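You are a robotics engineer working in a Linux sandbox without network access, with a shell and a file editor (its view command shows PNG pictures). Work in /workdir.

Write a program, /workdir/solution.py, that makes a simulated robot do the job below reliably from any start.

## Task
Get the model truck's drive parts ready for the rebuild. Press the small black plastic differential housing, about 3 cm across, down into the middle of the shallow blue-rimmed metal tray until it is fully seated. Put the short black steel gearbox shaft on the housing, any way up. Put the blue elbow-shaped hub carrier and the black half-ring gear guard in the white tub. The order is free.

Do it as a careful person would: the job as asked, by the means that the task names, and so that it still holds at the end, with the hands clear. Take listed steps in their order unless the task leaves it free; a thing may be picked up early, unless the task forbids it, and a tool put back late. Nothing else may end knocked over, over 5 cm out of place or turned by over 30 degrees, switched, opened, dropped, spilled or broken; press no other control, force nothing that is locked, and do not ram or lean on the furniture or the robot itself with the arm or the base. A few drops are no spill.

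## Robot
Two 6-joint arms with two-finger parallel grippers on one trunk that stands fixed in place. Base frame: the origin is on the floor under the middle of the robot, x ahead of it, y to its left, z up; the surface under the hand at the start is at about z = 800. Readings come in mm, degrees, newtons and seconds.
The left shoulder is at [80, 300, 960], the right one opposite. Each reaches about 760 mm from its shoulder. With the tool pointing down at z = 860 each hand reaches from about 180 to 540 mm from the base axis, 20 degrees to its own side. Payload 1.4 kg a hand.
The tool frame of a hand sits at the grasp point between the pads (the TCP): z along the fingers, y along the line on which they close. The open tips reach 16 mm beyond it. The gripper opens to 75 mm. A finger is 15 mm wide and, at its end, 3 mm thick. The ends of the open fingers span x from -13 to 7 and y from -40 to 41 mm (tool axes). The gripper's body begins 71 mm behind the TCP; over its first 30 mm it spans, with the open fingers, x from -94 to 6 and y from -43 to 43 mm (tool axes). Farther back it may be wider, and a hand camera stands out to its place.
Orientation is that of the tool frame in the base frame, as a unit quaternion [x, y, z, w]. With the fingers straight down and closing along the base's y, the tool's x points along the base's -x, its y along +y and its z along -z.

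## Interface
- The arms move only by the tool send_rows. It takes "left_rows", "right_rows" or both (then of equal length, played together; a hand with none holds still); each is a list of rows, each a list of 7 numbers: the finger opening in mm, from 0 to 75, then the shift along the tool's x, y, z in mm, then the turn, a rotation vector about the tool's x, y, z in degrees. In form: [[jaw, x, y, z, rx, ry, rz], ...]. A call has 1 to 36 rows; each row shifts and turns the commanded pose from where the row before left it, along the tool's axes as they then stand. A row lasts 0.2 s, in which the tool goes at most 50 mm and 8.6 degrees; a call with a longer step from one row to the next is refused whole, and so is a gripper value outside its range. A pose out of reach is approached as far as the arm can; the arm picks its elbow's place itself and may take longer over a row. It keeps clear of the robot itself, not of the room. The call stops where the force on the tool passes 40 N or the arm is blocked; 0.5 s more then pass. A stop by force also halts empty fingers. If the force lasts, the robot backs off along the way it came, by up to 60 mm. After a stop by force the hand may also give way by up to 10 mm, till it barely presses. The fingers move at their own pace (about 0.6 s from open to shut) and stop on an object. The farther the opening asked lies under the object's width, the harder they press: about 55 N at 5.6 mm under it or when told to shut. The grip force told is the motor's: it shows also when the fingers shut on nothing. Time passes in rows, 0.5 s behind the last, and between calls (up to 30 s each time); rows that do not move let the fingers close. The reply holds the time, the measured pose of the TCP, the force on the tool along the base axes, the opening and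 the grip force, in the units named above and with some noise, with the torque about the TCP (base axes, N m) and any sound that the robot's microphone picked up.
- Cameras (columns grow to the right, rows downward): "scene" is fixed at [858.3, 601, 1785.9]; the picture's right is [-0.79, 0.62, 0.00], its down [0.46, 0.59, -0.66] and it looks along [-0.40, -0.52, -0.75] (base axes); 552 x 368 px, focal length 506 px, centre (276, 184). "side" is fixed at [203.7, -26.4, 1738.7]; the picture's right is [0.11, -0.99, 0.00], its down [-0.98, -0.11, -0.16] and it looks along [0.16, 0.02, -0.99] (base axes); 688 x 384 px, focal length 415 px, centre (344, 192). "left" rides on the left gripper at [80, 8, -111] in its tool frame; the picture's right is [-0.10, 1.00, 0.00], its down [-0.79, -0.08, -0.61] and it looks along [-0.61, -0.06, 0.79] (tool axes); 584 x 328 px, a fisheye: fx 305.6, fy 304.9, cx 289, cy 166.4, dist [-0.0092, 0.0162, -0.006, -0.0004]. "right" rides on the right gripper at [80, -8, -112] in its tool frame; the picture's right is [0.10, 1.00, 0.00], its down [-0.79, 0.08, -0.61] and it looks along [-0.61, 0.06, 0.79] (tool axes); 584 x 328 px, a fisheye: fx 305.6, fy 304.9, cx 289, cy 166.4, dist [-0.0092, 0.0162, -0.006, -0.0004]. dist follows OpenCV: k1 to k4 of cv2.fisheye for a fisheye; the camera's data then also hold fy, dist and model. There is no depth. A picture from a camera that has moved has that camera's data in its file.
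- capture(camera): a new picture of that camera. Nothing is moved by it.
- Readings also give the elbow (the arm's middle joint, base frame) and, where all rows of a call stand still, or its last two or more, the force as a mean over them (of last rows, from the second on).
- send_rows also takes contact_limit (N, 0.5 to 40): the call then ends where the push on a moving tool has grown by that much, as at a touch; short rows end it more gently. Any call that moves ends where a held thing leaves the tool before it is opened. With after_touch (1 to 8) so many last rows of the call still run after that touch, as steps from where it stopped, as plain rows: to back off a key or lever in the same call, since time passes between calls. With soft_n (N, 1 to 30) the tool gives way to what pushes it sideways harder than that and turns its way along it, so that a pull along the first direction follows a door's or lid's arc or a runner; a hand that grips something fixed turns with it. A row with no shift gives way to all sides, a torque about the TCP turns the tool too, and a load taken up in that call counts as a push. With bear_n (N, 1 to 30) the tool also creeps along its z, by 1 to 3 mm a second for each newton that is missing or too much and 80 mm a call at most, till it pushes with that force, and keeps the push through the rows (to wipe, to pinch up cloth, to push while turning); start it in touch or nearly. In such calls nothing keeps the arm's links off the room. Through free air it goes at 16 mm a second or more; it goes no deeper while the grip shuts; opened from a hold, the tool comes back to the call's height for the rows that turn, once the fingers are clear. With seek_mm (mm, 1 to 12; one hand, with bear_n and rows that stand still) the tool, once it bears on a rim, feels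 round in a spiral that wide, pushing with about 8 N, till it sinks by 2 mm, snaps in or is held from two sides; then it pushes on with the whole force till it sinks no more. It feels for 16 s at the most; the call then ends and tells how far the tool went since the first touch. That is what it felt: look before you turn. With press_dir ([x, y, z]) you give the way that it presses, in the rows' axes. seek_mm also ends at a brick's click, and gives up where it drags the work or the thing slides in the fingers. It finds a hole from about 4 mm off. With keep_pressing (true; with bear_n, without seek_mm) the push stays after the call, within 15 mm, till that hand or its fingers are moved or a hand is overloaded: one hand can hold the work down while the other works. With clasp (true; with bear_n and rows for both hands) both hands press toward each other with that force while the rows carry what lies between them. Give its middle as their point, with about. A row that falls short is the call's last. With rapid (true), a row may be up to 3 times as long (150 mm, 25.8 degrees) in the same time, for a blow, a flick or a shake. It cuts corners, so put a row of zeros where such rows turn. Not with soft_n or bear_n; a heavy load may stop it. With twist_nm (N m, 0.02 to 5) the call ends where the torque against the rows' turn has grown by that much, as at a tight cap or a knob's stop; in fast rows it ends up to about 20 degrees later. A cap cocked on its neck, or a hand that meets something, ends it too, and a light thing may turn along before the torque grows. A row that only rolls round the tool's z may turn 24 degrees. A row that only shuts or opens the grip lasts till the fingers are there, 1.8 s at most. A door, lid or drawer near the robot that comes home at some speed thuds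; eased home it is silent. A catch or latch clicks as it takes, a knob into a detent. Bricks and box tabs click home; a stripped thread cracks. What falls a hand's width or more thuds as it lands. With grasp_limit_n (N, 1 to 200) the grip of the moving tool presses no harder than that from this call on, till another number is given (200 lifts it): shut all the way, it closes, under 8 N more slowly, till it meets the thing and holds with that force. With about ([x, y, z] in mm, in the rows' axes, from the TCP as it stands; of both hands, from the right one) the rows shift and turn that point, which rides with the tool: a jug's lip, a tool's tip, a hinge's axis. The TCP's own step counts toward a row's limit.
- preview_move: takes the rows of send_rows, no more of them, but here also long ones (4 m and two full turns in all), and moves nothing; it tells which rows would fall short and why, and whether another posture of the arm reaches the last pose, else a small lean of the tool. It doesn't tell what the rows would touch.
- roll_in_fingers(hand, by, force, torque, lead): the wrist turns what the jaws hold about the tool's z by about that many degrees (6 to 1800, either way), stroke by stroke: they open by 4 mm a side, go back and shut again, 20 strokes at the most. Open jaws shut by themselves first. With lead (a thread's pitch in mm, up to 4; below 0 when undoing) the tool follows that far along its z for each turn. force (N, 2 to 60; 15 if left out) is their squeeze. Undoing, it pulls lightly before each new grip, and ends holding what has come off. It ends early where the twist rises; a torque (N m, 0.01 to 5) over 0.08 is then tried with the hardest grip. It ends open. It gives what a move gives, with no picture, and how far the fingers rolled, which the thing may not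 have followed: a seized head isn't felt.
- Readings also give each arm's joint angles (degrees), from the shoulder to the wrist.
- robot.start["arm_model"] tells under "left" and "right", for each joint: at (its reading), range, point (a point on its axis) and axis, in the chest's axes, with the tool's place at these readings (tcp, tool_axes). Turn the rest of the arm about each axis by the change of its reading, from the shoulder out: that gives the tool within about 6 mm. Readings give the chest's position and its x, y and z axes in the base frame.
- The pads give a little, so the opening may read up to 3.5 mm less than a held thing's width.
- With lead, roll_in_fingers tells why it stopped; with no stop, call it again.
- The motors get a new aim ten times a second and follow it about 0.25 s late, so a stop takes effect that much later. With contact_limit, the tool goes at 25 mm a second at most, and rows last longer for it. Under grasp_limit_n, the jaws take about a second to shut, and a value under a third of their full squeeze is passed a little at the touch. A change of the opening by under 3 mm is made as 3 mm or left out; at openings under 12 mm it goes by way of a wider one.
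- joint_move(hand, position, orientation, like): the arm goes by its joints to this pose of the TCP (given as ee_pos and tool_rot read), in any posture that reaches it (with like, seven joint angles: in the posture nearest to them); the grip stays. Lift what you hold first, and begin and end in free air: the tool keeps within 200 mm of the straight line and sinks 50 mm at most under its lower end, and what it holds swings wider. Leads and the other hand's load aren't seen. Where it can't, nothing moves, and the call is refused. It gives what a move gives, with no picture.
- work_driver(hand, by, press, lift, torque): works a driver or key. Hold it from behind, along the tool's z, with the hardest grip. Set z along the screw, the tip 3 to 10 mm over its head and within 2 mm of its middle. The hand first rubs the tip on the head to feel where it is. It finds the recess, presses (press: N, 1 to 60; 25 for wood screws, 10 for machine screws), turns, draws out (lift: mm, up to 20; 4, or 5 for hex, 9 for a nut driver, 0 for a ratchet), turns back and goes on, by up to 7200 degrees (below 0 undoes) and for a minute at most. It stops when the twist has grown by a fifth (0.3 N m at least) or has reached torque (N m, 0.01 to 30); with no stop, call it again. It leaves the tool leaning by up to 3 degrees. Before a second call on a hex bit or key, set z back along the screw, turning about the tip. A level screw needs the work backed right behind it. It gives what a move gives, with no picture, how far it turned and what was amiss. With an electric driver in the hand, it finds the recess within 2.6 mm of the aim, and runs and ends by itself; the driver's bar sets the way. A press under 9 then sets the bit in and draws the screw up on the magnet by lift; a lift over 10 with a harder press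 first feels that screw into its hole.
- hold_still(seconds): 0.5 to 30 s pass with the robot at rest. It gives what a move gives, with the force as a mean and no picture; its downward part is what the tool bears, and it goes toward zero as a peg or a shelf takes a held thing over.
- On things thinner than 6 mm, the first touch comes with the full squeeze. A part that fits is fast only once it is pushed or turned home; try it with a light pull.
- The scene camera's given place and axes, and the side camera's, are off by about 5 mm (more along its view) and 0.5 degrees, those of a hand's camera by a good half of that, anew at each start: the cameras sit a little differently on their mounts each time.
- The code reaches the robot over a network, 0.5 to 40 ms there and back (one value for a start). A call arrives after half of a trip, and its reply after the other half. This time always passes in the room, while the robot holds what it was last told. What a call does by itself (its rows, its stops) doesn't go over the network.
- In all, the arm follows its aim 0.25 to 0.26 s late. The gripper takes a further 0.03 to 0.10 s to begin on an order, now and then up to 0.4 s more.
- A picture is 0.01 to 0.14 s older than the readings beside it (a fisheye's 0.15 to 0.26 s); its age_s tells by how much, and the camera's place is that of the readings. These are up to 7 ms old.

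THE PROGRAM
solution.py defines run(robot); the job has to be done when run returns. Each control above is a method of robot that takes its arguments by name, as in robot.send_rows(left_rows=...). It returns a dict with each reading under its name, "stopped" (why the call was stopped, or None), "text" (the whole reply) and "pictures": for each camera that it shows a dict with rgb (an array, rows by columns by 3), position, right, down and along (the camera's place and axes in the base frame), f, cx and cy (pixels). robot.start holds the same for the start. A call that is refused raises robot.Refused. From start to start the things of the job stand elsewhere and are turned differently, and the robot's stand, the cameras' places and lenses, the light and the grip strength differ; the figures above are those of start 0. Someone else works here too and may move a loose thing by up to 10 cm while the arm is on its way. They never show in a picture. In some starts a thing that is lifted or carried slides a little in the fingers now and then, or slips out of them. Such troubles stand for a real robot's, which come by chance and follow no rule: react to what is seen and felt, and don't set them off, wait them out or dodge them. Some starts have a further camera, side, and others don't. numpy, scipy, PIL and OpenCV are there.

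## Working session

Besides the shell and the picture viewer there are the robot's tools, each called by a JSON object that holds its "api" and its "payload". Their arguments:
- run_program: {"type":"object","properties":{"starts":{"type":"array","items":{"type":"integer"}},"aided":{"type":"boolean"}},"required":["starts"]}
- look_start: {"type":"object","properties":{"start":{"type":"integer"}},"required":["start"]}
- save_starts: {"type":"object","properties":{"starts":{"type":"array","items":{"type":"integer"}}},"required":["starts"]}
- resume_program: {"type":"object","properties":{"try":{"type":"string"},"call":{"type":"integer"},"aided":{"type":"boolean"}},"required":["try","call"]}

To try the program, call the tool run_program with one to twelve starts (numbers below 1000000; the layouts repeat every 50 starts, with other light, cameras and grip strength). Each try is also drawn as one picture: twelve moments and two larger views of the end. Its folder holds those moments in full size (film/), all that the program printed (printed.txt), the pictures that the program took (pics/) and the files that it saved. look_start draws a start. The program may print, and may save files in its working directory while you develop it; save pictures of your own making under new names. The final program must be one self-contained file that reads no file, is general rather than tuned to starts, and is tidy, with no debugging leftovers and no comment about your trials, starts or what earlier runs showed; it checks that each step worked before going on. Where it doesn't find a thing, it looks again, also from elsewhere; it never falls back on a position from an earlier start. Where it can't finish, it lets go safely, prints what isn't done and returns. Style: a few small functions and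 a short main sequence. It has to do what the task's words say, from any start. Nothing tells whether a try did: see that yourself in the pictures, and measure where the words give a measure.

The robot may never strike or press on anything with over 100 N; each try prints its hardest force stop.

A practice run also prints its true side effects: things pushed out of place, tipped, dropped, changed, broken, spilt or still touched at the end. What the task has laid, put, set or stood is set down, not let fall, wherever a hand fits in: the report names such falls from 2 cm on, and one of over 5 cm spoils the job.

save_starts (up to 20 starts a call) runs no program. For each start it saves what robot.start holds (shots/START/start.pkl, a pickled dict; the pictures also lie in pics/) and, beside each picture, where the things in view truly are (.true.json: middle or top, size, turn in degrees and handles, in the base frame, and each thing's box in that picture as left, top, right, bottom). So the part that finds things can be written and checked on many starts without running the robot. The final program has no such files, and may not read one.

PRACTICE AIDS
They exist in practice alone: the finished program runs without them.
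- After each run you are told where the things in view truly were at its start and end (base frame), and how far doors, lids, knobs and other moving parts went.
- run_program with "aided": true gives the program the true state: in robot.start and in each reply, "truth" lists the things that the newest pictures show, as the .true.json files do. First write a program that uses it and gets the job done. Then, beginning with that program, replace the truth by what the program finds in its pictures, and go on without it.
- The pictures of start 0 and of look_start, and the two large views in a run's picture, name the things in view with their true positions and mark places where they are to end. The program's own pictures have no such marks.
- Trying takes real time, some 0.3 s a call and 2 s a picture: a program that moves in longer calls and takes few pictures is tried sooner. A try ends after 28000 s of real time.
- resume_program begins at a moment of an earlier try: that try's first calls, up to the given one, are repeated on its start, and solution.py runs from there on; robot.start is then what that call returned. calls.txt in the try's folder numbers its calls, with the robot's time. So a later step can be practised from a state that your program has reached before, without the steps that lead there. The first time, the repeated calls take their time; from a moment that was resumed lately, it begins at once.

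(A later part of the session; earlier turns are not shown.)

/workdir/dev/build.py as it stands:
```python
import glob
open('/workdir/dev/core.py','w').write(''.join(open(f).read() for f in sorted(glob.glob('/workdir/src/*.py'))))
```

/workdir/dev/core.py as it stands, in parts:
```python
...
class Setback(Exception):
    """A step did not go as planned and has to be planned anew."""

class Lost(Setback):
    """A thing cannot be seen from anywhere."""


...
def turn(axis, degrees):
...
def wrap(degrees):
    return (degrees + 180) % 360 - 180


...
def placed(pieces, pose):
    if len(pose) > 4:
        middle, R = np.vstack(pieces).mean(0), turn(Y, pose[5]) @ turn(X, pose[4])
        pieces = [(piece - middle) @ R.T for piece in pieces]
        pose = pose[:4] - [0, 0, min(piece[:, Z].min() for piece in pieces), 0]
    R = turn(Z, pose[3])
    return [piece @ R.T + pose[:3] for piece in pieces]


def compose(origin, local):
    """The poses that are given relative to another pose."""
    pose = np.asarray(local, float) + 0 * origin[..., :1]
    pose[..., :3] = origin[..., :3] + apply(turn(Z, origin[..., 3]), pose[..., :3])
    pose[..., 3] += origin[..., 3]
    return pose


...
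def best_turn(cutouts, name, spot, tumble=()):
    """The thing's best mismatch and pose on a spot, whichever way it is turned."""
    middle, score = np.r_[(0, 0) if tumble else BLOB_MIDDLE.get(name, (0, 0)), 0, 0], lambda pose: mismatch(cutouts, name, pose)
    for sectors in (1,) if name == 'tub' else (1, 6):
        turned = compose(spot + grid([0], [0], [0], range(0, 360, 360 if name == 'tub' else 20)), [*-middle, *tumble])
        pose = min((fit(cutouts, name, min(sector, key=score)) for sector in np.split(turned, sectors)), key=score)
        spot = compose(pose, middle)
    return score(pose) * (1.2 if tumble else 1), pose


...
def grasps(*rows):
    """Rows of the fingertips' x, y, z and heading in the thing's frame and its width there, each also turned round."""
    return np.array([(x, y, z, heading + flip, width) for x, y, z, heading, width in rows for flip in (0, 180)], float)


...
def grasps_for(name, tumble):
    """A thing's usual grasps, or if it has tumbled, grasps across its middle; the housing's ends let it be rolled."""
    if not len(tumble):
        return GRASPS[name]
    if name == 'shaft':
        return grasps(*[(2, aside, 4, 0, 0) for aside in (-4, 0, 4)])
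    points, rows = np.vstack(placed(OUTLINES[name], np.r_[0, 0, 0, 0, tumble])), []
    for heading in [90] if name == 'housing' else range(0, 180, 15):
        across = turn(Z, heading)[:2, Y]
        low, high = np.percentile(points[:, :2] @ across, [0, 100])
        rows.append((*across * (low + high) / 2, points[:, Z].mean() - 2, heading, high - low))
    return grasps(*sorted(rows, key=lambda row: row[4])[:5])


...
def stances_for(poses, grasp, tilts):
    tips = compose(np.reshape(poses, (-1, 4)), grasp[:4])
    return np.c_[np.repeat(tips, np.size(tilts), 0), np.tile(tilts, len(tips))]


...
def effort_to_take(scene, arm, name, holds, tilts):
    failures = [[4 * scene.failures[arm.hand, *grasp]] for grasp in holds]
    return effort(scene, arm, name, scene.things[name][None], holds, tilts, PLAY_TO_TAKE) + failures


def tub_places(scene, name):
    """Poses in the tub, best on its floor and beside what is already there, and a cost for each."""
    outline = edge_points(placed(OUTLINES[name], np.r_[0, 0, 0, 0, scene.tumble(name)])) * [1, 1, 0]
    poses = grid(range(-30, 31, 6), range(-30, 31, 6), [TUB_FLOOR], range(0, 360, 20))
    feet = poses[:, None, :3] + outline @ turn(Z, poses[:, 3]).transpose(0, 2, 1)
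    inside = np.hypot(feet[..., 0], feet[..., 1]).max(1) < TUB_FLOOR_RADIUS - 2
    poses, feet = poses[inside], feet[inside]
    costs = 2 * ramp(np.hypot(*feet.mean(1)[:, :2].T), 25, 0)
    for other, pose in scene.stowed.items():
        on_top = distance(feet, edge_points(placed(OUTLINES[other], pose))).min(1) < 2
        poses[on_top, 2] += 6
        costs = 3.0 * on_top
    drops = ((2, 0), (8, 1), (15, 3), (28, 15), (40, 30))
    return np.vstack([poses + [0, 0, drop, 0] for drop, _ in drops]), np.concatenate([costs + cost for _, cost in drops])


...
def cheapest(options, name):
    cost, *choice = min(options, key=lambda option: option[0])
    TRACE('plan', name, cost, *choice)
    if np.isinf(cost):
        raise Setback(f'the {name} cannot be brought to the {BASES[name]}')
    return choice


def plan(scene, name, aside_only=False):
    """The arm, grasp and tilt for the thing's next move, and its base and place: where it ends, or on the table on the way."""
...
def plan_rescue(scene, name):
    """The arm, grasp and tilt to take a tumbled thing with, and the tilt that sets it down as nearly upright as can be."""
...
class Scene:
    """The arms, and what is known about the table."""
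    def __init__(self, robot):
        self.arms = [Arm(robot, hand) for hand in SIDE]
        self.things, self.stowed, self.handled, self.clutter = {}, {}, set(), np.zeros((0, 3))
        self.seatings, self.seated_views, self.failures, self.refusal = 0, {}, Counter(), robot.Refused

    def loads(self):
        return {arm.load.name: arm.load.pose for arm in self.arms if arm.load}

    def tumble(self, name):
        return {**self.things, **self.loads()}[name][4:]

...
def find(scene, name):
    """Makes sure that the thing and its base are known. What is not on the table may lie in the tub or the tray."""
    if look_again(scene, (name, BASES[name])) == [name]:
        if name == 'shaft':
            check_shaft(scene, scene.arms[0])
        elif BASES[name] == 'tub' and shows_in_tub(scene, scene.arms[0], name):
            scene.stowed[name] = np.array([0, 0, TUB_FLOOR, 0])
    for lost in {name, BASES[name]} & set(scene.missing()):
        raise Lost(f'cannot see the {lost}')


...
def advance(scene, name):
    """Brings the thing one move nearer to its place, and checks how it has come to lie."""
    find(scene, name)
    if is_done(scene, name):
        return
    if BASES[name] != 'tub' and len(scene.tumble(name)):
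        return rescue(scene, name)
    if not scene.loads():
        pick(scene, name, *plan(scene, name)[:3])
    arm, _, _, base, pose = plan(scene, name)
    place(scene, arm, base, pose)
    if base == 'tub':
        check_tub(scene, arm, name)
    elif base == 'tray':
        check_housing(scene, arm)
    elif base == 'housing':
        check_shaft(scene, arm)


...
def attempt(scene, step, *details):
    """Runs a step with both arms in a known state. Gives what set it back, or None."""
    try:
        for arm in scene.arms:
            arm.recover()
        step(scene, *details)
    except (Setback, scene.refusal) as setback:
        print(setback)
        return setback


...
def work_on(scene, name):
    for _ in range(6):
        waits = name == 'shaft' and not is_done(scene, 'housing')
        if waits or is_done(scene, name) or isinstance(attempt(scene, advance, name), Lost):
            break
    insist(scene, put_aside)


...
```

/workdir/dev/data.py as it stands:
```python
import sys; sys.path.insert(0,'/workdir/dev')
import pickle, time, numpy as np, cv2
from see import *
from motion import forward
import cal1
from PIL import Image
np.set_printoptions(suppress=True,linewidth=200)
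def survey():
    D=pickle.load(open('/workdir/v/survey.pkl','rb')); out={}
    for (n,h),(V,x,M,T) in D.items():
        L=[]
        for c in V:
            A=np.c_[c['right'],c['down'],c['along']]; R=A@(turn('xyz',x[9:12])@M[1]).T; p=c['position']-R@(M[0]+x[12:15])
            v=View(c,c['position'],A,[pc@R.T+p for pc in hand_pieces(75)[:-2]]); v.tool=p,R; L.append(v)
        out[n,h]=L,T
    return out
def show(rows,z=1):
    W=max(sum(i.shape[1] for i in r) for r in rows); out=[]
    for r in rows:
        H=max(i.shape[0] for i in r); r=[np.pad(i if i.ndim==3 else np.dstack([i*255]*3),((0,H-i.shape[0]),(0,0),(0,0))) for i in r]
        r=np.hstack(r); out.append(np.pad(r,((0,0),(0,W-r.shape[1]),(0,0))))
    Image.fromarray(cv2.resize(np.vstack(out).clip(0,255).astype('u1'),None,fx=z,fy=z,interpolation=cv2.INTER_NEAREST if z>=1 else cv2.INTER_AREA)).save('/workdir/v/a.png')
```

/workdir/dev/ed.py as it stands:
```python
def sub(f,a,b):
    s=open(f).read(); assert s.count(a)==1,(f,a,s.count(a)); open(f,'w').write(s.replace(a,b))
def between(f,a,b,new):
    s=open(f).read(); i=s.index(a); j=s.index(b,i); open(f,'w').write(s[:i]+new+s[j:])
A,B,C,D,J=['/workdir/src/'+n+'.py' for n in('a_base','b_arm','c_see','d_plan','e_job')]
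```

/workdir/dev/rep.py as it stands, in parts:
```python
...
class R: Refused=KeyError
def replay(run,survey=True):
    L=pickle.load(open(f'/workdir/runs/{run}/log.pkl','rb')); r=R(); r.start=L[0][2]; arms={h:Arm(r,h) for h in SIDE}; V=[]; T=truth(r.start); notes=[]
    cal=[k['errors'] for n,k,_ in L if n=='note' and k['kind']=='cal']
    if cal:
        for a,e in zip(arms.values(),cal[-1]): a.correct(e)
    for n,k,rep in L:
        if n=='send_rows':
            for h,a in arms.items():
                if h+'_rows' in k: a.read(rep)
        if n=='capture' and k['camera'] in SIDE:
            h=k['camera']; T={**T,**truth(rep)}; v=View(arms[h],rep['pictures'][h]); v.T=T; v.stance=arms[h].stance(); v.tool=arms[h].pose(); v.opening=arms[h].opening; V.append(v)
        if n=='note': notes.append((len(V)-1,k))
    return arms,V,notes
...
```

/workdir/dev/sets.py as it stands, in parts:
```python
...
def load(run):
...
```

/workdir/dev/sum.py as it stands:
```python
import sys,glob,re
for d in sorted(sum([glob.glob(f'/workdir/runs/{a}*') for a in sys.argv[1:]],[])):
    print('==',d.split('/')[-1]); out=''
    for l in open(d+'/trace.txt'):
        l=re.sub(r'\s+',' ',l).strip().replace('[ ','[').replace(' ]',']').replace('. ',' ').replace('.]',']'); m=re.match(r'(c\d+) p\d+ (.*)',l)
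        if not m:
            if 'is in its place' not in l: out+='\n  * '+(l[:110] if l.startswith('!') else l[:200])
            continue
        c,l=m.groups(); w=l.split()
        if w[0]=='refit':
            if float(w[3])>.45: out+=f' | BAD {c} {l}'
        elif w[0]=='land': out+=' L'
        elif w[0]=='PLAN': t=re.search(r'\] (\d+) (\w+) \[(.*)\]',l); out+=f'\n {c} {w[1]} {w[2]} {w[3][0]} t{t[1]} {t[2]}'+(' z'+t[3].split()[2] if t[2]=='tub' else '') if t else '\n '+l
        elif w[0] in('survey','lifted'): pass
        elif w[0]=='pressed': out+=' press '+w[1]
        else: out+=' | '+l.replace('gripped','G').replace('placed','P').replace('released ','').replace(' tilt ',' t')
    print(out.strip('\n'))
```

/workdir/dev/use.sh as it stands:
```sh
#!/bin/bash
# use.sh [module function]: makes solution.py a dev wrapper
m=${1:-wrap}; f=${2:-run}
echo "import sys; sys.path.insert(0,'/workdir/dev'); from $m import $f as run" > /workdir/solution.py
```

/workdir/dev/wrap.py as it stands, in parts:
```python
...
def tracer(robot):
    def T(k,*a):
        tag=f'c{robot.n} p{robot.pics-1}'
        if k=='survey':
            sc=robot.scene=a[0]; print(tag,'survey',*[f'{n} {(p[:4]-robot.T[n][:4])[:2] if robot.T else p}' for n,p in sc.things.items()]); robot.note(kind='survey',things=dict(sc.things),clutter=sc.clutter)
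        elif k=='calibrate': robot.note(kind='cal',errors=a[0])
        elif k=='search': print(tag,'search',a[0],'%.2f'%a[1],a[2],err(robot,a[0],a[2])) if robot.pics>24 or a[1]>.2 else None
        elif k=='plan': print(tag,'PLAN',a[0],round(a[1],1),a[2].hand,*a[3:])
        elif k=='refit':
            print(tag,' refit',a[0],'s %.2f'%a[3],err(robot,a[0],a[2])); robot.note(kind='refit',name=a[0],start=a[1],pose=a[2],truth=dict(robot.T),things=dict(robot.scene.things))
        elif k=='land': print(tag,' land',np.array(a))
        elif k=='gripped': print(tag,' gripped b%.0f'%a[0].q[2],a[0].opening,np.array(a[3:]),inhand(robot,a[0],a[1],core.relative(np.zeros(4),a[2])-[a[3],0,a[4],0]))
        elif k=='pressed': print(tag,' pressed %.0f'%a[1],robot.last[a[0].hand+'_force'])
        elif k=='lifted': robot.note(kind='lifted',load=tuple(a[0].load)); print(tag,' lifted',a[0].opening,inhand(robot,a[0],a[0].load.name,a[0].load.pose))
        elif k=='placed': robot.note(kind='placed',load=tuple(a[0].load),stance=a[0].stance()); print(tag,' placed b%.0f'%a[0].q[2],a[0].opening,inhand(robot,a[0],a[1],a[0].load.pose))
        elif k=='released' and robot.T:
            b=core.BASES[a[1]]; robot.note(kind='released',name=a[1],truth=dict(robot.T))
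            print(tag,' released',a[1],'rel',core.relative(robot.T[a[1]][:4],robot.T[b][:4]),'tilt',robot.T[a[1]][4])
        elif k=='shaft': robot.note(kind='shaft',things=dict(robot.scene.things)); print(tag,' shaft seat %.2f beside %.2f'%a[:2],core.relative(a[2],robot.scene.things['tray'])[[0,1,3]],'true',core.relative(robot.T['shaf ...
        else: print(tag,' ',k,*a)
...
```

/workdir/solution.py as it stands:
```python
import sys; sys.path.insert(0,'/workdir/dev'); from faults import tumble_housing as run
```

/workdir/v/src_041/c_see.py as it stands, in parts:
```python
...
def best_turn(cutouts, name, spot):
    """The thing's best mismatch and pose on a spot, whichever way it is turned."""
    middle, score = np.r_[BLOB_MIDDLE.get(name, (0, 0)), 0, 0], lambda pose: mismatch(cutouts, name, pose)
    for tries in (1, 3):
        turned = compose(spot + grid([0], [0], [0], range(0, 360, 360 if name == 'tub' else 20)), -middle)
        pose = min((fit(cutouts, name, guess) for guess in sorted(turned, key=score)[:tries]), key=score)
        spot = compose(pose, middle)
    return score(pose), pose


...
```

{"api": "run_program", "payload": {"starts": [26,36,38,54,65], "aided": true}}

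```text
start 26: the program ran to its end; ended at 182 s after 99 calls; force stops 0; side effects: none; picture: runs/042_start26/film.png
truly, at the start (base frame, mm): differential housing middle [398.0, -20.0, 806.0], turned 21.0 degrees; blue parts tray top [625.0, 109.0, 802.0], turned 61.0 degrees; gearbox shaft middle [348.0, 35.0, 805.0], turned 126.0 degrees; blue hub carrier middle [459.0, -5.0, 808.0], turned 97.0 degrees; screw tub middle [532.0, -121.0, 834.0], turned 90.0 degrees; gear guard middle [533.0, 74.0, 810.0], turned 54.0 degrees; 8 mm socket screw middle [565.0, 324.0, 804.0], turned -90.0 degrees; swollen battery pack middle [575.0, -300.0, 815.0], turned -85.0 degrees; front right wheel hub middle [567.0, 409.0, 854.0], turned to 0.0 degrees (shut 0.0, open 360.0); wire offcut middle [580.0, 265.0, 804.0], turned -90.0 degrees; outer pack socket middle [626.0, 308.0, 806.0], turned -16.0 degrees; wire offcut middle [620.0, 246.0, 804.0], turned -90.0 degrees; black battery lead middle [643.0, 386.0, 852.0]; red battery lead middle [649.0, 384.0, 853.0]; wire offcut middle [562.0, 511.0, 804.0], turned -90.0 degrees; slanted shim middle [675.0, 360.0, 804.0], turned -108.0 degrees
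truly, at the end (base frame, mm): differential housing middle [316.0, -18.0, 807.0], turned -165.0 degrees; blue parts tray top [625.0, 109.0, 802.0], turned 61.0 degrees; gearbox shaft middle [348.0, 35.0, 805.0], turned 126.0 degrees; blue hub carrier middle [459.0, -5.0, 808.0], turned 97.0 degrees; screw tub middle [532.0, -121.0, 834.0], turned 90.0 degrees; gear guard middle [533.0, 74.0, 810.0], turned 54.0 degrees; front right wheel hub middle [567.0, 409.0, 854.0], turned to 0.0 degrees (shut 0.0, open 360.0); 8 mm socket screw middle [565.0, 324.0, 804.0], turned -90.0 degrees; blue parts tray middle [621.0, 109.0, 806.0], turned 81.0 degrees; wire offcut middle [580.0, 265.0, 804.0], turned -90.0 degrees; black battery lead middle [643.0, 386.0, 852.0]; red battery lead middle [649.0, 384.0, 853.0]; black power lead middle [644.0, 484.0, 873.0]; outer pack socket middle [626.0, 308.0, 806.0], turned -16.0 degrees; red power lead middle [649.0, 477.0, 877.0]; front outer door latch middle [642.0, 497.0, 869.0], turned to 0.0 degrees (shut 0.0, open 90.0)
truly, parts that move: front right wheel hub turns from 0 (shut) to 360 (open) degrees: 0 at the start, 0 to 0 on the way, 0 at the end; steering wheel turns from -35 (shut) to 35 (open) degrees: -0 at the start, -0 to -0 on the way, -0 at the end; front outer door latch turns from 0 (shut) to 90 (open) degrees: 0 at the start, 0 to 0 on the way, 0 at the end; outer battery door turns from 0 (shut) to 90 (open) degrees: 90 at the start, 90 to 90 on the way, 90 at the end; transmitter power switch slides from 0 (shut) to 8 (open) mm: 0 at the start, 0 to 0 on the way, 0 at the end; throttle trigger slides from 0 (shut) to 12 (open) mm: -0 at the start, -0 to -0 on the way, -0 at the end

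start 36: the program ran to its end; ended at 156 s after 83 calls; force stops 0; side effects: none; picture: runs/042_start36/film.png
truly, at the start (base frame, mm): differential housing middle [314.0, 72.0, 806.0], turned 145.0 degrees; blue parts tray top [534.0, 55.0, 802.0], turned 116.0 degrees; gearbox shaft middle [298.0, -39.0, 805.0], turned -10.0 degrees; blue hub carrier middle [417.0, 26.0, 808.0], turned -29.0 degrees; screw tub middle [493.0, -81.0, 834.0], turned -106.0 degrees; gear guard middle [461.0, 162.0, 810.0], turned -28.0 degrees; 8 mm socket screw middle [515.0, 324.0, 804.0], turned -90.0 degrees; swollen battery pack middle [525.0, -300.0, 815.0], turned -85.0 degrees; wire offcut middle [530.0, 265.0, 804.0], turned -90.0 degrees; front right wheel hub middle [517.0, 409.0, 854.0], turned to 0.0 degrees (shut 0.0, open 360.0); outer pack socket middle [576.0, 308.0, 806.0], turned -16.0 degrees; wire offcut middle [570.0, 246.0, 804.0], turned -90.0 degrees; black battery lead middle [593.0, 386.0, 852.0]; red battery lead middle [599.0, 384.0, 853.0]; slanted shim middle [625.0, 360.0, 804.0], turned -108.0 degrees; wire offcut middle [512.0, 511.0, 804.0], turned -90.0 degrees
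truly, at the end (base frame, mm): differential housing middle [280.0, -21.0, 806.0], turned 122.0 degrees; blue parts tray top [534.0, 55.0, 802.0], turned 116.0 degrees; gearbox shaft middle [298.0, -39.0, 805.0], turned -10.0 degrees; blue hub carrier middle [417.0, 26.0, 808.0], turned -29.0 degrees; screw tub middle [493.0, -81.0, 834.0], turned -106.0 degrees; gear guard middle [461.0, 162.0, 810.0], turned -28.0 degrees; front right wheel hub middle [517.0, 409.0, 854.0], turned to 0.0 degrees (shut 0.0, open 360.0); 8 mm socket screw middle [515.0, 324.0, 804.0], turned -90.0 degrees; wire offcut middle [530.0, 265.0, 804.0], turned -90.0 degrees; black battery lead middle [593.0, 386.0, 852.0]; blue parts tray middle [532.0, 52.0, 806.0], turned 136.0 degrees; red battery lead middle [599.0, 384.0, 853.0]; black power lead middle [594.0, 484.0, 873.0]; red power lead middle [599.0, 477.0, 877.0]; front outer door latch middle [592.0, 497.0, 869.0], turned to 0.0 degrees (shut 0.0, open 90.0); outer pack socket middle [576.0, 308.0, 806.0], turned -16.0 degrees
truly, parts that move: front right wheel hub turns from 0 (shut) to 360 (open) degrees: 0 at the start, 0 to 0 on the way, 0 at the end; steering wheel turns from -35 (shut) to 35 (open) degrees: -0 at the start, -0 to -0 on the way, -0 at the end; transmitter power switch slides from 0 (shut) to 8 (open) mm: 0 at the start, 0 to 0 on the way, 0 at the end; front outer door latch turns from 0 (shut) to 90 (open) degrees: 0 at the start, 0 to 0 on the way, 0 at the end; outer battery door turns from 0 (shut) to 90 (open) degrees: 90 at the start, 90 to 90 on the way, 90 at the end; throttle trigger slides from 0 (shut) to 12 (open) mm: -0 at the start, -0 to -0 on the way, -0 at the end

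start 38: the program ran to its end; ended at 163 s after 93 calls; force stops 0; side effects: none; picture: runs/042_start38/film.png
truly, at the start (base frame, mm): differential housing middle [402.0, 193.0, 806.0], turned 22.0 degrees; blue parts tray top [556.0, 4.0, 802.0], turned -71.0 degrees; gearbox shaft middle [336.0, -75.0, 805.0], turned 166.0 degrees; blue hub carrier middle [342.0, 133.0, 808.0], turned -120.0 degrees; screw tub middle [480.0, -150.0, 834.0], turned -90.0 degrees; gear guard middle [464.0, 111.0, 810.0], turned 107.0 degrees; swollen battery pack middle [525.0, -300.0, 815.0], turned -85.0 degrees; 8 mm socket screw middle [515.0, 324.0, 804.0], turned -90.0 degrees; wire offcut middle [530.0, 265.0, 804.0], turned -90.0 degrees; front right wheel hub middle [517.0, 409.0, 854.0], turned to 0.0 degrees (shut 0.0, open 360.0); outer pack socket middle [576.0, 308.0, 806.0], turned -16.0 degrees; wire offcut middle [570.0, 246.0, 804.0], turned -90.0 degrees; balance plug middle [558.0, 438.0, 847.0], turned -90.0 degrees; black battery lead middle [593.0, 386.0, 852.0]; red battery lead middle [599.0, 384.0, 853.0]; slanted shim middle [625.0, 360.0, 804.0], turned -108.0 degrees
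truly, at the end (base frame, mm): differential housing middle [468.0, 171.0, 806.0], turned -87.0 degrees; blue parts tray top [556.0, 4.0, 802.0], turned -71.0 degrees; gearbox shaft middle [336.0, -75.0, 805.0], turned 166.0 degrees; blue hub carrier middle [341.0, 132.0, 808.0], turned -121.0 degrees; screw tub middle [480.0, -150.0, 834.0], turned -90.0 degrees; gear guard middle [464.0, 111.0, 810.0], turned 107.0 degrees; wire offcut middle [530.0, 265.0, 804.0], turned -90.0 degrees; 8 mm socket screw middle [515.0, 324.0, 804.0], turned -90.0 degrees; wire offcut middle [570.0, 246.0, 804.0], turned -90.0 degrees; outer pack socket middle [576.0, 308.0, 806.0], turned -16.0 degrees; front right wheel hub middle [517.0, 409.0, 854.0], turned to 0.0 degrees (shut 0.0, open 360.0); blue parts tray middle [558.0, 7.0, 806.0], turned -51.0 degrees; swollen battery pack middle [525.0, -300.0, 815.0], turned -85.0 degrees; black battery lead middle [593.0, 386.0, 852.0]; red battery lead middle [599.0, 384.0, 853.0]; balance plug middle [558.0, 438.0, 847.0], turned -90.0 degrees
truly, parts that move: front right wheel hub turns from 0 (shut) to 360 (open) degrees: 0 at the start, 0 to 0 on the way, 0 at the end; steering wheel turns from -35 (shut) to 35 (open) degrees: -0 at the start, -0 to -0 on the way, -0 at the end; outer battery door turns from 0 (shut) to 90 (open) degrees: 90 at the start, 90 to 90 on the way, 90 at the end; transmitter power switch slides from 0 (shut) to 8 (open) mm: 0 at the start, 0 to 0 on the way, 0 at the end; throttle trigger slides from 0 (shut) to 12 (open) mm: -0 at the start, -0 to -0 on the way, -0 at the end; front outer door latch turns from 0 (shut) to 90 (open) degrees: 0 at the start, 0 to 0 on the way, 0 at the end

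start 54: the program ran to its end; ended at 132 s after 72 calls; force stops 0; side effects: none; picture: runs/042_start54/film.png
truly, at the start (base frame, mm): differential housing middle [410.0, -48.0, 806.0], turned -29.0 degrees; blue parts tray top [614.0, 39.0, 802.0], turned -108.0 degrees; gearbox shaft middle [470.0, -63.0, 805.0], turned -160.0 degrees; blue hub carrier middle [352.0, -23.0, 808.0], turned 61.0 degrees; screw tub middle [530.0, -150.0, 834.0], turned -90.0 degrees; gear guard middle [515.0, 123.0, 810.0], turned 93.0 degrees; swollen battery pack middle [575.0, -300.0, 815.0], turned -85.0 degrees; wire offcut middle [580.0, 265.0, 804.0], turned -90.0 degrees; front right wheel hub middle [567.0, 409.0, 854.0], turned to 0.0 degrees (shut 0.0, open 360.0); outer pack socket middle [626.0, 308.0, 806.0], turned -16.0 degrees; wire offcut middle [620.0, 246.0, 804.0], turned -90.0 degrees; black battery lead middle [643.0, 386.0, 852.0]; red battery lead middle [649.0, 384.0, 853.0]; wire offcut middle [562.0, 511.0, 804.0], turned -90.0 degrees; slanted shim middle [675.0, 360.0, 804.0], turned -108.0 degrees; wide wedge shim middle [681.0, 343.0, 804.0], turned -90.0 degrees
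truly, at the end (base frame, mm): differential housing middle [409.0, -45.0, 807.0], turned -39.0 degrees; blue parts tray top [614.0, 39.0, 802.0], turned -108.0 degrees; gearbox shaft middle [470.0, -63.0, 805.0], turned -160.0 degrees; blue hub carrier middle [352.0, -23.0, 808.0], turned 61.0 degrees; screw tub middle [530.0, -150.0, 834.0], turned -90.0 degrees; gear guard middle [515.0, 123.0, 810.0], turned 93.0 degrees; blue parts tray middle [617.0, 40.0, 806.0], turned -88.0 degrees; swollen battery pack middle [575.0, -300.0, 815.0], turned -85.0 degrees; nut driver middle [700.0, 30.0, 815.0], turned 86.0 degrees; wire offcut middle [580.0, 265.0, 804.0], turned -90.0 degrees; wire offcut middle [620.0, 246.0, 804.0], turned -90.0 degrees; hex key middle [685.0, -160.0, 802.0], turned -80.0 degrees; steering wheel middle [741.0, -175.0, 952.0], turned to -0.0 degrees (shut -35.0, open 35.0); battery pack middle [765.0, 80.0, 812.0], turned -89.0 degrees; outer pack socket middle [626.0, 308.0, 806.0], turned -16.0 degrees; 16 mm socket screw middle [697.0, 261.0, 804.0], turned -90.0 degrees
truly, parts that move: front right wheel hub turns from 0 (shut) to 360 (open) degrees: 0 at the start, 0 to 0 on the way, 0 at the end; steering wheel turns from -35 (shut) to 35 (open) degrees: -0 at the start, -0 to -0 on the way, -0 at the end; transmitter power switch slides from 0 (shut) to 8 (open) mm: 0 at the start, 0 to 0 on the way, 0 at the end; throttle trigger slides from 0 (shut) to 12 (open) mm: -0 at the start, -0 to -0 on the way, -0 at the end; outer battery door turns from 0 (shut) to 90 (open) degrees: 90 at the start, 90 to 90 on the way, 90 at the end

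start 65: the program ran to its end; ended at 134 s after 72 calls; force stops 0; side effects: none; picture: runs/042_start65/film.png
truly, at the start (base frame, mm): differential housing middle [449.0, 62.0, 806.0], turned 168.0 degrees; blue parts tray top [564.0, 121.0, 802.0], turned -84.0 degrees; gearbox shaft middle [299.0, -130.0, 805.0], turned -145.0 degrees; blue hub carrier middle [302.0, -67.0, 808.0], turned 169.0 degrees; screw tub middle [505.0, -82.0, 834.0], turned -53.0 degrees; gear guard middle [471.0, 196.0, 810.0], turned 111.0 degrees; swollen battery pack middle [525.0, -250.0, 815.0], turned -85.0 degrees; wire offcut middle [530.0, 315.0, 804.0], turned -90.0 degrees; 8 mm socket screw middle [515.0, 374.0, 804.0], turned -90.0 degrees; wire offcut middle [570.0, 296.0, 804.0], turned -90.0 degrees; front right wheel hub middle [517.0, 459.0, 854.0], turned to 0.0 degrees (shut 0.0, open 360.0); outer pack socket middle [576.0, 358.0, 806.0], turned -16.0 degrees; black battery lead middle [593.0, 436.0, 852.0]; red battery lead middle [599.0, 434.0, 853.0]; balance plug middle [558.0, 488.0, 847.0], turned -90.0 degrees; blue parts tray middle [567.0, 123.0, 806.0], turned -64.0 degrees
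truly, at the end (base frame, mm): differential housing middle [442.0, 22.0, 807.0], turned -173.0 degrees; blue parts tray top [564.0, 121.0, 802.0], turned -84.0 degrees; gearbox shaft middle [299.0, -130.0, 805.0], turned -145.0 degrees; blue hub carrier middle [302.0, -67.0, 808.0], turned 169.0 degrees; screw tub middle [505.0, -82.0, 834.0], turned -53.0 degrees; gear guard middle [471.0, 196.0, 810.0], turned 111.0 degrees; blue parts tray middle [567.0, 123.0, 806.0], turned -64.0 degrees; wire offcut middle [530.0, 315.0, 804.0], turned -90.0 degrees; nut driver middle [650.0, 80.0, 815.0], turned 86.0 degrees; wire offcut middle [570.0, 296.0, 804.0], turned -90.0 degrees; 8 mm socket screw middle [515.0, 374.0, 804.0], turned -90.0 degrees; swollen battery pack middle [525.0, -250.0, 815.0], turned -85.0 degrees; outer pack socket middle [576.0, 358.0, 806.0], turned -16.0 degrees; battery pack middle [715.0, 130.0, 812.0], turned -89.0 degrees; 16 mm socket screw middle [647.0, 311.0, 804.0], turned -90.0 degrees; hex key middle [635.0, -110.0, 802.0], turned -80.0 degrees
truly, parts that move: front right wheel hub turns from 0 (shut) to 360 (open) degrees: 0 at the start, 0 to 0 on the way, 0 at the end; steering wheel turns from -35 (shut) to 35 (open) degrees: -0 at the start, -0 to -0 on the way, -0 at the end; transmitter power switch slides from 0 (shut) to 8 (open) mm: 0 at the start, 0 to 0 on the way, 0 at the end; throttle trigger slides from 0 (shut) to 12 (open) mm: -0 at the start, -0 to -0 on the way, -0 at the end
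```

```bash
cd /workdir && tail -n 6 runs/042_start54/trace.txt | cut -c1-200; grep -h -E "search|TUMB|Error" runs/042*/trace.txt | cut -c1-150
```

```text
    return _wrapfunc(a, 'reshape', shape, order=order)
    return bound(*args, **kwds)
ValueError: cannot reshape array of size 6 into shape (4)
calls 72 pics 31 t 132.2 real 182
c69 p29 search housing 0.13 [396.9 -21.5 800.  338.4] err [-0.1 -0.5  0.  -0.6] tilt 0
c78 p32 search housing 0.09 [338.5  -1.2 800.  337.9] err [-0.5  0.8  0.   0.9] tilt 0
c99 p39 search housing 0.11 [317.7 -16.  800.  214.5 246.   -0. ] err [ 1.7  2.  13.  64.5] tilt 115
ValueError: cannot reshape array of size 6 into shape (4)
c61 p27 search housing 0.11 [252.4  -8.9 800.  458. ] err [-0.6 -1.9  0.  -1. ] tilt 0
c83 p34 search housing 0.12 [279.7 -25.7 800.  458.6  66.   -0. ] err [-0.3 -4.7 15.  21.6] tilt 66
ValueError: cannot reshape array of size 6 into shape (4)
c72 p30 search housing 0.08 [378.9 142.1 800.  -13.9] err [-1.1  1.1  0.   1.1] tilt 0
c93 p37 search housing 0.09 [465.  173.3 800.  317.4 180.    0. ] err [-3.   2.3 -0.  89.4] tilt 180
ValueError: cannot reshape array of size 6 into shape (4)
c72 p30 search housing 0.10 [403.2 -40.1 800.  339.6 246.   -0. ] err [-5.8  4.9 13.  63.6] tilt 115
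ValueError: cannot reshape array of size 6 into shape (4)
c72 p30 search housing 0.11 [441.6  25.2 800.  211.9 246.   -0. ] err [-0.4  3.2 13.  69.9] tilt 115
ValueError: cannot reshape array of size 6 into shape (4)
```

```bash
cd /workdir/dev && python - <<'EOF'
from ed import *
sub(D,"compose(np.reshape(poses, (-1, 4)), grasp[:4])","compose(np.atleast_2d(poses), grasp[:4])")
sub(J,"    except (Setback, scene.refusal) as setback:\n","    except Exception as setback:\n        TRACE('setback', setback)\n")
sub(J,"self.failures, self.refusal = 0, {}, Counter(), robot.Refused","self.failures = 0, {}, Counter()")
W='/workdir/dev/wrap.py'
sub(W,"        elif k=='land':","        elif k=='setback':\n            if not isinstance(a[0],core.Setback): print('EXC',traceback.format_exc()[-700:])\n        elif k=='land':")
EOF
cat > t_rescue.py <<'EOF'
from rep import *
import glob
core.TRACE=lambda k,*a: print('   ',k,a[0],round(a[1],1),a[2].hand,*a[3:]) if k=='plan' else None
for d in sorted(glob.glob('/workdir/runs/042*'))[:3]:
    run=d.split('/')[-1]; arms,V,N=replay(run); th=[k for i,k in N if k['kind']=='survey'][0]
    r=R(); r.start=pickle.load(open(d+'/log.pkl','rb'))[0][2]; sc=Scene(r); sc.arms=list(arms.values()); sc.things=dict(th['things']); sc.clutter=th['clutter']
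    print(run)
    for roll,yaw in ((66,0),(66,90),(66,180),(66,270),(246,45),(180,135)):
        sc.things['housing']=np.r_[th['things']['housing'][:3],yaw,roll,0]; print(roll,yaw,end=''); plan_rescue(sc,'housing')
    sc.things['housing']=compose(sc.things['tray'],[0,0,2,90]); sc.things['shaft']=compose(sc.things['tray'],[14,0,2,90,0,0]); plan_rescue(sc,'shaft')
    for name,t in (('guard',(-100,10)),('guard',(180,0)),('carrier',(-90,0)),('carrier',(180,0))):
        sc.things[name]=np.r_[th['things'][name],t]; plan(sc,name)
EOF
python t_rescue.py
```

```text
042_start26
66 0    plan housing 2.5 right [ 3.8 -0.   6.9 90.  30.8] 40 -26
66 90    plan housing 10.5 right [  3.8  -0.    6.9 270.   30.8] 0 45
66 180    plan housing 2.6 left [ 3.8 -0.   6.9 90.  30.8] 40 -26
66 270    plan housing 2.1 right [ 3.8 -0.   6.9 90.  30.8] 40 -26
246 45    plan housing 15.8 left [  3.8  -0.    8.1 270.   30.8] 45 -26
180 135    plan housing 35.3 right [  3.8  -0.    4.9 270.   30.8] 45 -26
    plan shaft 15.9 left [  2.  -4.   4. 180.   0.] 34 34
    plan guard 4.1 right [-0.   1.1 13.9  0.  23.2] 34 tub [18.  6.  6. 20.]
    plan guard 6.5 right [  0.2   0.7   7.3 345.   38.3] 34 tub [ 18. -12.  12. 340.]
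    plan carrier 2.5 right [ -0.6  -2.1  20.2 345.   25.1] 27 tub [18. 12.  6. 40.]
    plan carrier 3.7 right [  3.8  -2.2   6.5 240.   30.8] 27 tub [ 12.  12.   6. 180.]
042_start36
66 0    plan housing 2.3 right [ 3.8 -0.   6.9 90.  30.8] 40 -26
66 90    plan housing 5.5 left [  3.8  -0.    6.9 270.   30.8] -18 45
66 180    plan housing 2.1 left [ 3.8 -0.   6.9 90.  30.8] 40 -26
66 270    plan housing 9.5 left [ 3.8 -0.   6.9 90.  30.8] 20 -26
246 45    plan housing 21.8 right [ 3.8 -0.   8.1 90.  30.8] -18 45
180 135    plan housing 35.4 left [ 3.8 -0.   4.9 90.  30.8] -26 45
    plan shaft 13.5 left [  2.  -4.   4. 180.   0.] 20 20
    plan guard 3.7 left [-0.   1.1 13.9  0.  23.2] 34 tub [ 12. -12.   6. 320.]
    plan guard 6.6 left [  0.2   0.7   7.3 345.   38.3] 34 tub [ 12. -18.  19. 320.]
    plan carrier 2.4 right [ 0.2 -0.8 20.2 15.  27.3] 27 tub [18.  6.  6.  0.]
    plan carrier 4.0 right [ 3.8 -2.2  6.5 60.  30.8] 10 tub [-12.  -6.   6. 340.]
042_start38
66 0    plan housing 2.2 right [ 3.8 -0.   6.9 90.  30.8] 40 -26
66 90    plan housing 8.7 left [  3.8  -0.    6.9 270.   30.8] 0 45
66 180    plan housing 2.2 left [  3.8  -0.    6.9 270.   30.8] -26 40
66 270    plan housing 2.4 left [ 3.8 -0.   6.9 90.  30.8] 40 -26
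246 45    plan housing 15.7 left [  3.8  -0.    8.1 270.   30.8] 45 -26
180 135    plan housing 35.3 right [  3.8  -0.    4.9 270.   30.8] 45 -26
    plan shaft 12.5 right [ 2. -4.  4.  0.  0.] 27 27
    plan guard 4.0 right [  0.4   1.4  13.9 345.   31.8] 27 tub [18.  0.  6. 20.]
    plan guard 5.6 right [  0.2   0.7   7.3 345.   38.3] 27 tub [18.  0. 12. 20.]
    plan carrier 2.0 right [  0.2  -0.8  20.2 195.   27.3] 20 tub [ 12.   6.   6. 200.]
    plan carrier 3.4 right [  3.8  -2.2   6.5 240.   30.8] 27 tub [ 12.  12.   6. 180.]
```

{"api": "run_program", "payload": {"starts": [54,36,38], "aided": true}}

```text
start 54: the program ran to its end; ended at 249 s after 137 calls; force stops 0; side effects: none; picture: runs/043_start54/film.png
truly, at the start (base frame, mm): differential housing middle [410.0, -48.0, 806.0], turned -29.0 degrees; blue parts tray top [614.0, 39.0, 802.0], turned -108.0 degrees; gearbox shaft middle [470.0, -63.0, 805.0], turned -160.0 degrees; blue hub carrier middle [352.0, -23.0, 808.0], turned 61.0 degrees; screw tub middle [530.0, -150.0, 834.0], turned -90.0 degrees; gear guard middle [515.0, 123.0, 810.0], turned 93.0 degrees; swollen battery pack middle [575.0, -300.0, 815.0], turned -85.0 degrees; wire offcut middle [580.0, 265.0, 804.0], turned -90.0 degrees; front right wheel hub middle [567.0, 409.0, 854.0], turned to 0.0 degrees (shut 0.0, open 360.0); outer pack socket middle [626.0, 308.0, 806.0], turned -16.0 degrees; wire offcut middle [620.0, 246.0, 804.0], turned -90.0 degrees; black battery lead middle [643.0, 386.0, 852.0]; red battery lead middle [649.0, 384.0, 853.0]; wire offcut middle [562.0, 511.0, 804.0], turned -90.0 degrees; slanted shim middle [675.0, 360.0, 804.0], turned -108.0 degrees; wide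 wedge shim middle [681.0, 343.0, 804.0], turned -90.0 degrees
truly, at the end (base frame, mm): differential housing middle [615.0, 39.0, 808.0], turned 29.0 degrees; blue parts tray top [614.0, 40.0, 802.0], turned -109.0 degrees; gearbox shaft middle [470.0, -63.0, 805.0], turned -160.0 degrees; blue hub carrier middle [352.0, -23.0, 808.0], turned 61.0 degrees; screw tub middle [530.0, -150.0, 834.0], turned -90.0 degrees; gear guard middle [515.0, 123.0, 810.0], turned 93.0 degrees; 8 mm socket screw middle [565.0, 324.0, 804.0], turned -90.0 degrees; swollen battery pack middle [575.0, -300.0, 815.0], turned -85.0 degrees; wire offcut middle [580.0, 265.0, 804.0], turned -90.0 degrees; black battery lead middle [643.0, 386.0, 852.0]; red battery lead middle [649.0, 384.0, 853.0]; black power lead middle [644.0, 484.0, 873.0]; outer pack socket middle [626.0, 308.0, 806.0], turned -16.0 degrees; red power lead middle [649.0, 477.0, 877.0]; wire offcut middle [620.0, 246.0, 804.0], turned -90.0 degrees; outer battery door middle [616.0, 557.0, 818.0], turned to 90.0 degrees (shut 0.0, open 90.0)
truly, parts that move: front right wheel hub turns from 0 (shut) to 360 (open) degrees: 0 at the start, 0 to 0 on the way, 0 at the end; steering wheel turns from -35 (shut) to 35 (open) degrees: -0 at the start, -0 to -0 on the way, -0 at the end; transmitter power switch slides from 0 (shut) to 8 (open) mm: 0 at the start, 0 to 0 on the way, 0 at the end; throttle trigger slides from 0 (shut) to 12 (open) mm: -0 at the start, -0 to -0 on the way, -0 at the end; outer battery door turns from 0 (shut) to 90 (open) degrees: 90 at the start, 90 to 90 on the way, 90 at the end

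start 36: the program ran to its end; ended at 248 s after 136 calls; force stops 0; side effects: none; picture: runs/043_start36/film.png
truly, at the start (base frame, mm): differential housing middle [314.0, 72.0, 806.0], turned 145.0 degrees; blue parts tray top [534.0, 55.0, 802.0], turned 116.0 degrees; gearbox shaft middle [298.0, -39.0, 805.0], turned -10.0 degrees; blue hub carrier middle [417.0, 26.0, 808.0], turned -29.0 degrees; screw tub middle [493.0, -81.0, 834.0], turned -106.0 degrees; gear guard middle [461.0, 162.0, 810.0], turned -28.0 degrees; 8 mm socket screw middle [515.0, 324.0, 804.0], turned -90.0 degrees; swollen battery pack middle [525.0, -300.0, 815.0], turned -85.0 degrees; wire offcut middle [530.0, 265.0, 804.0], turned -90.0 degrees; front right wheel hub middle [517.0, 409.0, 854.0], turned to 0.0 degrees (shut 0.0, open 360.0); outer pack socket middle [576.0, 308.0, 806.0], turned -16.0 degrees; wire offcut middle [570.0, 246.0, 804.0], turned -90.0 degrees; black battery lead middle [593.0, 386.0, 852.0]; red battery lead middle [599.0, 384.0, 853.0]; slanted shim middle [625.0, 360.0, 804.0], turned -108.0 degrees; wire offcut middle [512.0, 511.0, 804.0], turned -90.0 degrees
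truly, at the end (base frame, mm): differential housing middle [535.0, 55.0, 808.0], turned -110.0 degrees; blue parts tray top [534.0, 56.0, 802.0], turned 116.0 degrees; gearbox shaft middle [298.0, -39.0, 805.0], turned -10.0 degrees; blue hub carrier middle [417.0, 26.0, 808.0], turned -29.0 degrees; screw tub middle [493.0, -81.0, 834.0], turned -106.0 degrees; gear guard middle [461.0, 162.0, 810.0], turned -28.0 degrees; front right wheel hub middle [517.0, 409.0, 854.0], turned to 0.0 degrees (shut 0.0, open 360.0); 8 mm socket screw middle [515.0, 324.0, 804.0], turned -90.0 degrees; swollen battery pack middle [525.0, -300.0, 815.0], turned -85.0 degrees; wire offcut middle [530.0, 265.0, 804.0], turned -90.0 degrees; black battery lead middle [593.0, 386.0, 852.0]; red battery lead middle [599.0, 384.0, 853.0]; black power lead middle [594.0, 484.0, 873.0]; red power lead middle [599.0, 477.0, 877.0]; front outer door latch middle [592.0, 497.0, 869.0], turned to 0.0 degrees (shut 0.0, open 90.0); outer pack socket middle [576.0, 308.0, 806.0], turned -16.0 degrees
truly, parts that move: front right wheel hub turns from 0 (shut) to 360 (open) degrees: 0 at the start, 0 to 0 on the way, 0 at the end; steering wheel turns from -35 (shut) to 35 (open) degrees: -0 at the start, -0 to -0 on the way, -0 at the end; transmitter power switch slides from 0 (shut) to 8 (open) mm: 0 at the start, 0 to 0 on the way, 0 at the end; front outer door latch turns from 0 (shut) to 90 (open) degrees: 0 at the start, 0 to 0 on the way, 0 at the end; outer battery door turns from 0 (shut) to 90 (open) degrees: 90 at the start, 90 to 90 on the way, 90 at the end; throttle trigger slides from 0 (shut) to 12 (open) mm: -0 at the start, -0 to -0 on the way, -0 at the end

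start 38: the program ran to its end; ended at 222 s after 120 calls; force stops 0; side effects: none; picture: runs/043_start38/film.png
truly, at the start (base frame, mm): differential housing middle [402.0, 193.0, 806.0], turned 22.0 degrees; blue parts tray top [556.0, 4.0, 802.0], turned -71.0 degrees; gearbox shaft middle [336.0, -75.0, 805.0], turned 166.0 degrees; blue hub carrier middle [342.0, 133.0, 808.0], turned -120.0 degrees; screw tub middle [480.0, -150.0, 834.0], turned -90.0 degrees; gear guard middle [464.0, 111.0, 810.0], turned 107.0 degrees; swollen battery pack middle [525.0, -300.0, 815.0], turned -85.0 degrees; 8 mm socket screw middle [515.0, 324.0, 804.0], turned -90.0 degrees; wire offcut middle [530.0, 265.0, 804.0], turned -90.0 degrees; front right wheel hub middle [517.0, 409.0, 854.0], turned to 0.0 degrees (shut 0.0, open 360.0); outer pack socket middle [576.0, 308.0, 806.0], turned -16.0 degrees; wire offcut middle [570.0, 246.0, 804.0], turned -90.0 degrees; balance plug middle [558.0, 438.0, 847.0], turned -90.0 degrees; black battery lead middle [593.0, 386.0, 852.0]; red battery lead middle [599.0, 384.0, 853.0]; slanted shim middle [625.0, 360.0, 804.0], turned -108.0 degrees
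truly, at the end (base frame, mm): differential housing middle [442.0, 121.0, 806.0], turned 106.0 degrees; blue parts tray top [556.0, 4.0, 802.0], turned -71.0 degrees; gearbox shaft middle [336.0, -75.0, 805.0], turned 166.0 degrees; blue hub carrier middle [342.0, 133.0, 808.0], turned -120.0 degrees; screw tub middle [480.0, -150.0, 834.0], turned -90.0 degrees; gear guard middle [456.0, 93.0, 810.0], turned 113.0 degrees; front right wheel hub middle [517.0, 409.0, 854.0], turned to 0.0 degrees (shut 0.0, open 360.0); swollen battery pack middle [525.0, -300.0, 815.0], turned -85.0 degrees; wire offcut middle [512.0, 511.0, 804.0], turned -90.0 degrees; balance plug middle [558.0, 438.0, 847.0], turned -90.0 degrees; 12 mm socket screw middle [512.0, 567.0, 804.0], turned -90.0 degrees; black battery lead middle [593.0, 386.0, 852.0]; red battery lead middle [599.0, 384.0, 853.0]; black power lead middle [594.0, 484.0, 873.0]; red power lead middle [599.0, 477.0, 877.0]; front outer door latch middle [592.0, 497.0, 869.0], turned to 0.0 degrees (shut 0.0, open 90.0)
truly, parts that move: front right wheel hub turns from 0 (shut) to 360 (open) degrees: 0 at the start, 0 to 0 on the way, 0 at the end; steering wheel turns from -35 (shut) to 35 (open) degrees: -0 at the start, -0 to -0 on the way, -0 at the end; outer battery door turns from 0 (shut) to 90 (open) degrees: 90 at the start, 90 to 90 on the way, 90 at the end; transmitter power switch slides from 0 (shut) to 8 (open) mm: 0 at the start, 0 to 0 on the way, 0 at the end; throttle trigger slides from 0 (shut) to 12 (open) mm: -0 at the start, -0 to -0 on the way, -0 at the end; front outer door latch turns from 0 (shut) to 90 (open) degrees: 0 at the start, 0 to 0 on the way, 0 at the end
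```

```bash
cd /workdir && python dev/sum.py 043 | cut -c1-420
```

```text
== 043_start36
 c50 housing 2.3 l t27 tray L | G b115 14.6 [-0.3 -0] [1.6 1 -1.6 2.1] t0
  * FAULT dropped housing | search housing 0.11 [360.4 110.5 800 496 246 -0] err [0.4 -3.5 13 63] t115
 PLAN housing 15.4 left [3.8 -0 8.1 90 30.8] -26 45
  * TUMBLED housing 115.0 L | G b97 30.2 [-0.1 -0.9] [-1.7 -4.4 -14.5 -65.3] t115
 c85 housing 5.0 l t45 None L L | P b119 29.9 [-0.9 -3.8 -10.9 -19] t43 | housing rel [113.3 161.7 0 56] t0.0 | search housing 0.08 [337.7 84.7 800 172.2] err [-1.3 -1.3 -0 0.2] t0
 c97 housing 5.4 l t20 tray L | G b107 14.0 [-0.9 0.4] [0.4 0.9 -0.6 1] t0
 c110 housing 1.8 l t20 tray L L L | P b34 13.8 [-0.5 -1.4 1.2 0.3] t0 press 13 | housing rel [-1.3 -0.5 2 89] t0.0
  * calls 136 pics 49 t 248.0 real 339
== 043_start38
 c50 housing 5.0 l t40 tray L | G b126 14.3 [0.4 2.3] [1 -0.2 -1.3 1.8] t7
  * FAULT dropped housing | search housing 0.09 [395.1 154.5 800 421.5] err [-0.9 0.5 -0 0.5] t0
 c72 housing 3.2 r t27 tray L | G b49 15.1 [0.5 0.4] [1.3 -4.8 0.1 3.7] t1
  * FAULT dropped housing | search housing 0.08 [435.2 113.3 800 427.1] err [-2.8 -0.7 -0 0.1] t0
 c95 housing 31.0 r t49 tray L L L L L | G b87 15.1 [1.5 4.6] [9.5 -0.4 -2.7 -8.3] t16
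  * missed the housing | search housing 0.17 [439.6 120.2 800 426.4] err [-2.4 -0.8 -0 5.4] t0
 c119 housing inf l t0 tray
  * the housing cannot be brought to the tray
 c119 housing inf l t0 tray
  * the housing cannot be brought to the tray
 c119 housing inf l t0 tray
  * the housing cannot be brought to the tray
 c119 housing inf l t0 tray
  * the housing cannot be brought to the tray
 c119 housing inf l t0 tray
  * the housing cannot be brought to the tray
 c119 housing inf l t0 tray
  * the housing cannot be brought to the tray
 c119 housing inf l t0 tray
  * the housing cannot be brought to the tray
 c119 housing inf l t0 tray
  * the housing cannot be brought to the tray
 c119 housing inf l t0 tray
  * the housing cannot be brought to the tray
 c119 housing inf l t0 tray
  * the housing cannot be brought to the tray
 c119 housing inf l t0 tray
  * the housing cannot be brought to the tray
 c119 housing inf l t0 tray
  * the housing cannot be brought to the tray
 c119 housing inf l t0 tray
  * the housing cannot be brought to the tray
 c119 housing inf l t0 tray
  * the housing cannot be brought to the tray
 c119 housing inf l t0 tray
  * the housing cannot be brought to the tray
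  * The housing is NOT in its place.
  * calls 120 pics 44 t 221.7 real 317
== 043_start54
 c50 housing 3.6 l t34 tray L | G b83 15.1 [0 1] [0.8 -0.4 -0.6 3.5] t0
  * FAULT dropped housing | search housing 0.09 [387.3 -49.7 800 293.6 66 -0] err [-2.7 6.3 15 23.6] t66
 PLAN housing 8.7 left [3.8 -0 6.9 90 30.8] 27 -26
  * TUMBLED housing 66.0 L | G b59 26.2 [-0.2 0.3] [9.5 -5.6 -12.5 -35.4] t56
 PLAN housing 4.1 left [3.8 -0.2 7.1 90 30.8] -26 None [400 60 800 330] L L L L L | P b76 25.4 [6.6 -4.7 -8.4 -14] t16 | housing rel [42.4 -201.8 0 64] t0.0 | search housing 0.08 [407.4 63.1 800 675.7] err [-1.6 2.1 0 -0.3] t0
 c100 housing 3.6 l t34 tray L | G b108 14.9 [1 1.6] [1.7 -0.3 0.3 1.8] t1
 c113 housing 2.9 l t34 tray L L | P b36 13.7 [0.6 -1.5 -5 -1.8] t17 press 8 | housing rel [0.6 1.3 2 93] t0.0
  * calls 137 pics 49 t 249.0 real 360
```

```bash
cd /workdir/dev && python - <<'EOF'
from ed import *
sub(A,"[(piece - middle) @ R.T for piece","[(piece - middle) @ R.T + middle for piece")
sub(A,'''class Lost(Setback):
    """A thing cannot be seen from anywhere."""''','''class DeadEnd(Setback):
    """A thing can be neither seen nor reached, so that trying again at once is of no use."""''')
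sub(C,"np.r_[(0, 0) if tumble else BLOB_MIDDLE.get(name, (0, 0)), 0, 0]","np.r_[BLOB_MIDDLE.get(name, (0, 0)), 0, 0]")
between(D,"        across = turn(Z, heading)","    return grasps(*sorted",'''        low, high = np.percentile(points @ turn(Z, heading), [0, 100], axis=0)
        rows.append((*turn(Z, heading) @ (low + high) / 2 - 2 * UP, heading, high[Y] - low[Y]))
''')
sub(D,"raise Setback(f'the {name} cannot be brought","raise DeadEnd(f'the {name} cannot be brought")
sub(D,"def tub_places",'''def is_hemmed_in(scene, name):
    return all(effort_to_take(scene, arm, name, GRASPS[name], TILTS).min() > 20 for arm in scene.arms)


def tub_places''')
sub(J,"raise Lost(","raise DeadEnd(")
sub(J,"advance, name), Lost)","advance, name), DeadEnd)")
sub(J,"    if BASES[name] != 'tub' and len(scene.tumble(name)):\n","""    if not scene.loads() and not len(scene.tumble(name)) and is_hemmed_in(scene, name):
        scene.things[name] = np.r_[scene.things[name], 0, 0]
    if BASES[name] != 'tub' and len(scene.tumble(name)):
""")
EOF
sed -i 's/\[:3\]:/[:1]:/' t_rescue.py; python t_rescue.py | tail -7; cd ..; dev/use.sh faults tumble_tub
```

```text
246 45    plan housing 15.8 left [  0.5  -0.8   7.5 270.   30.8] 45 -26
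180 135    plan housing 35.3 right [  0.5  -0.1   4.7 270.   30.8] 45 -26
    plan shaft 15.9 left [  2.  -4.   4. 180.   0.] 34 34
    plan guard 3.7 right [ 3.1  4.9 20.9  0.  23.2] 34 tub [18.  0.  6. 20.]
    plan guard 7.5 right [ -3.1   6.    6.5 345.   38.3] 34 tub [ 18. -12.  19.   0.]
    plan carrier 3.1 right [ -1.6  -7.1  14.9 330.   32.7] 27 tub [ 6. 18.  6. 80.]
    plan carrier 3.7 right [ -0.1 -10.5   7.4 240.   30.8] 27 tub [  6.  -6.   6. 100.]
```

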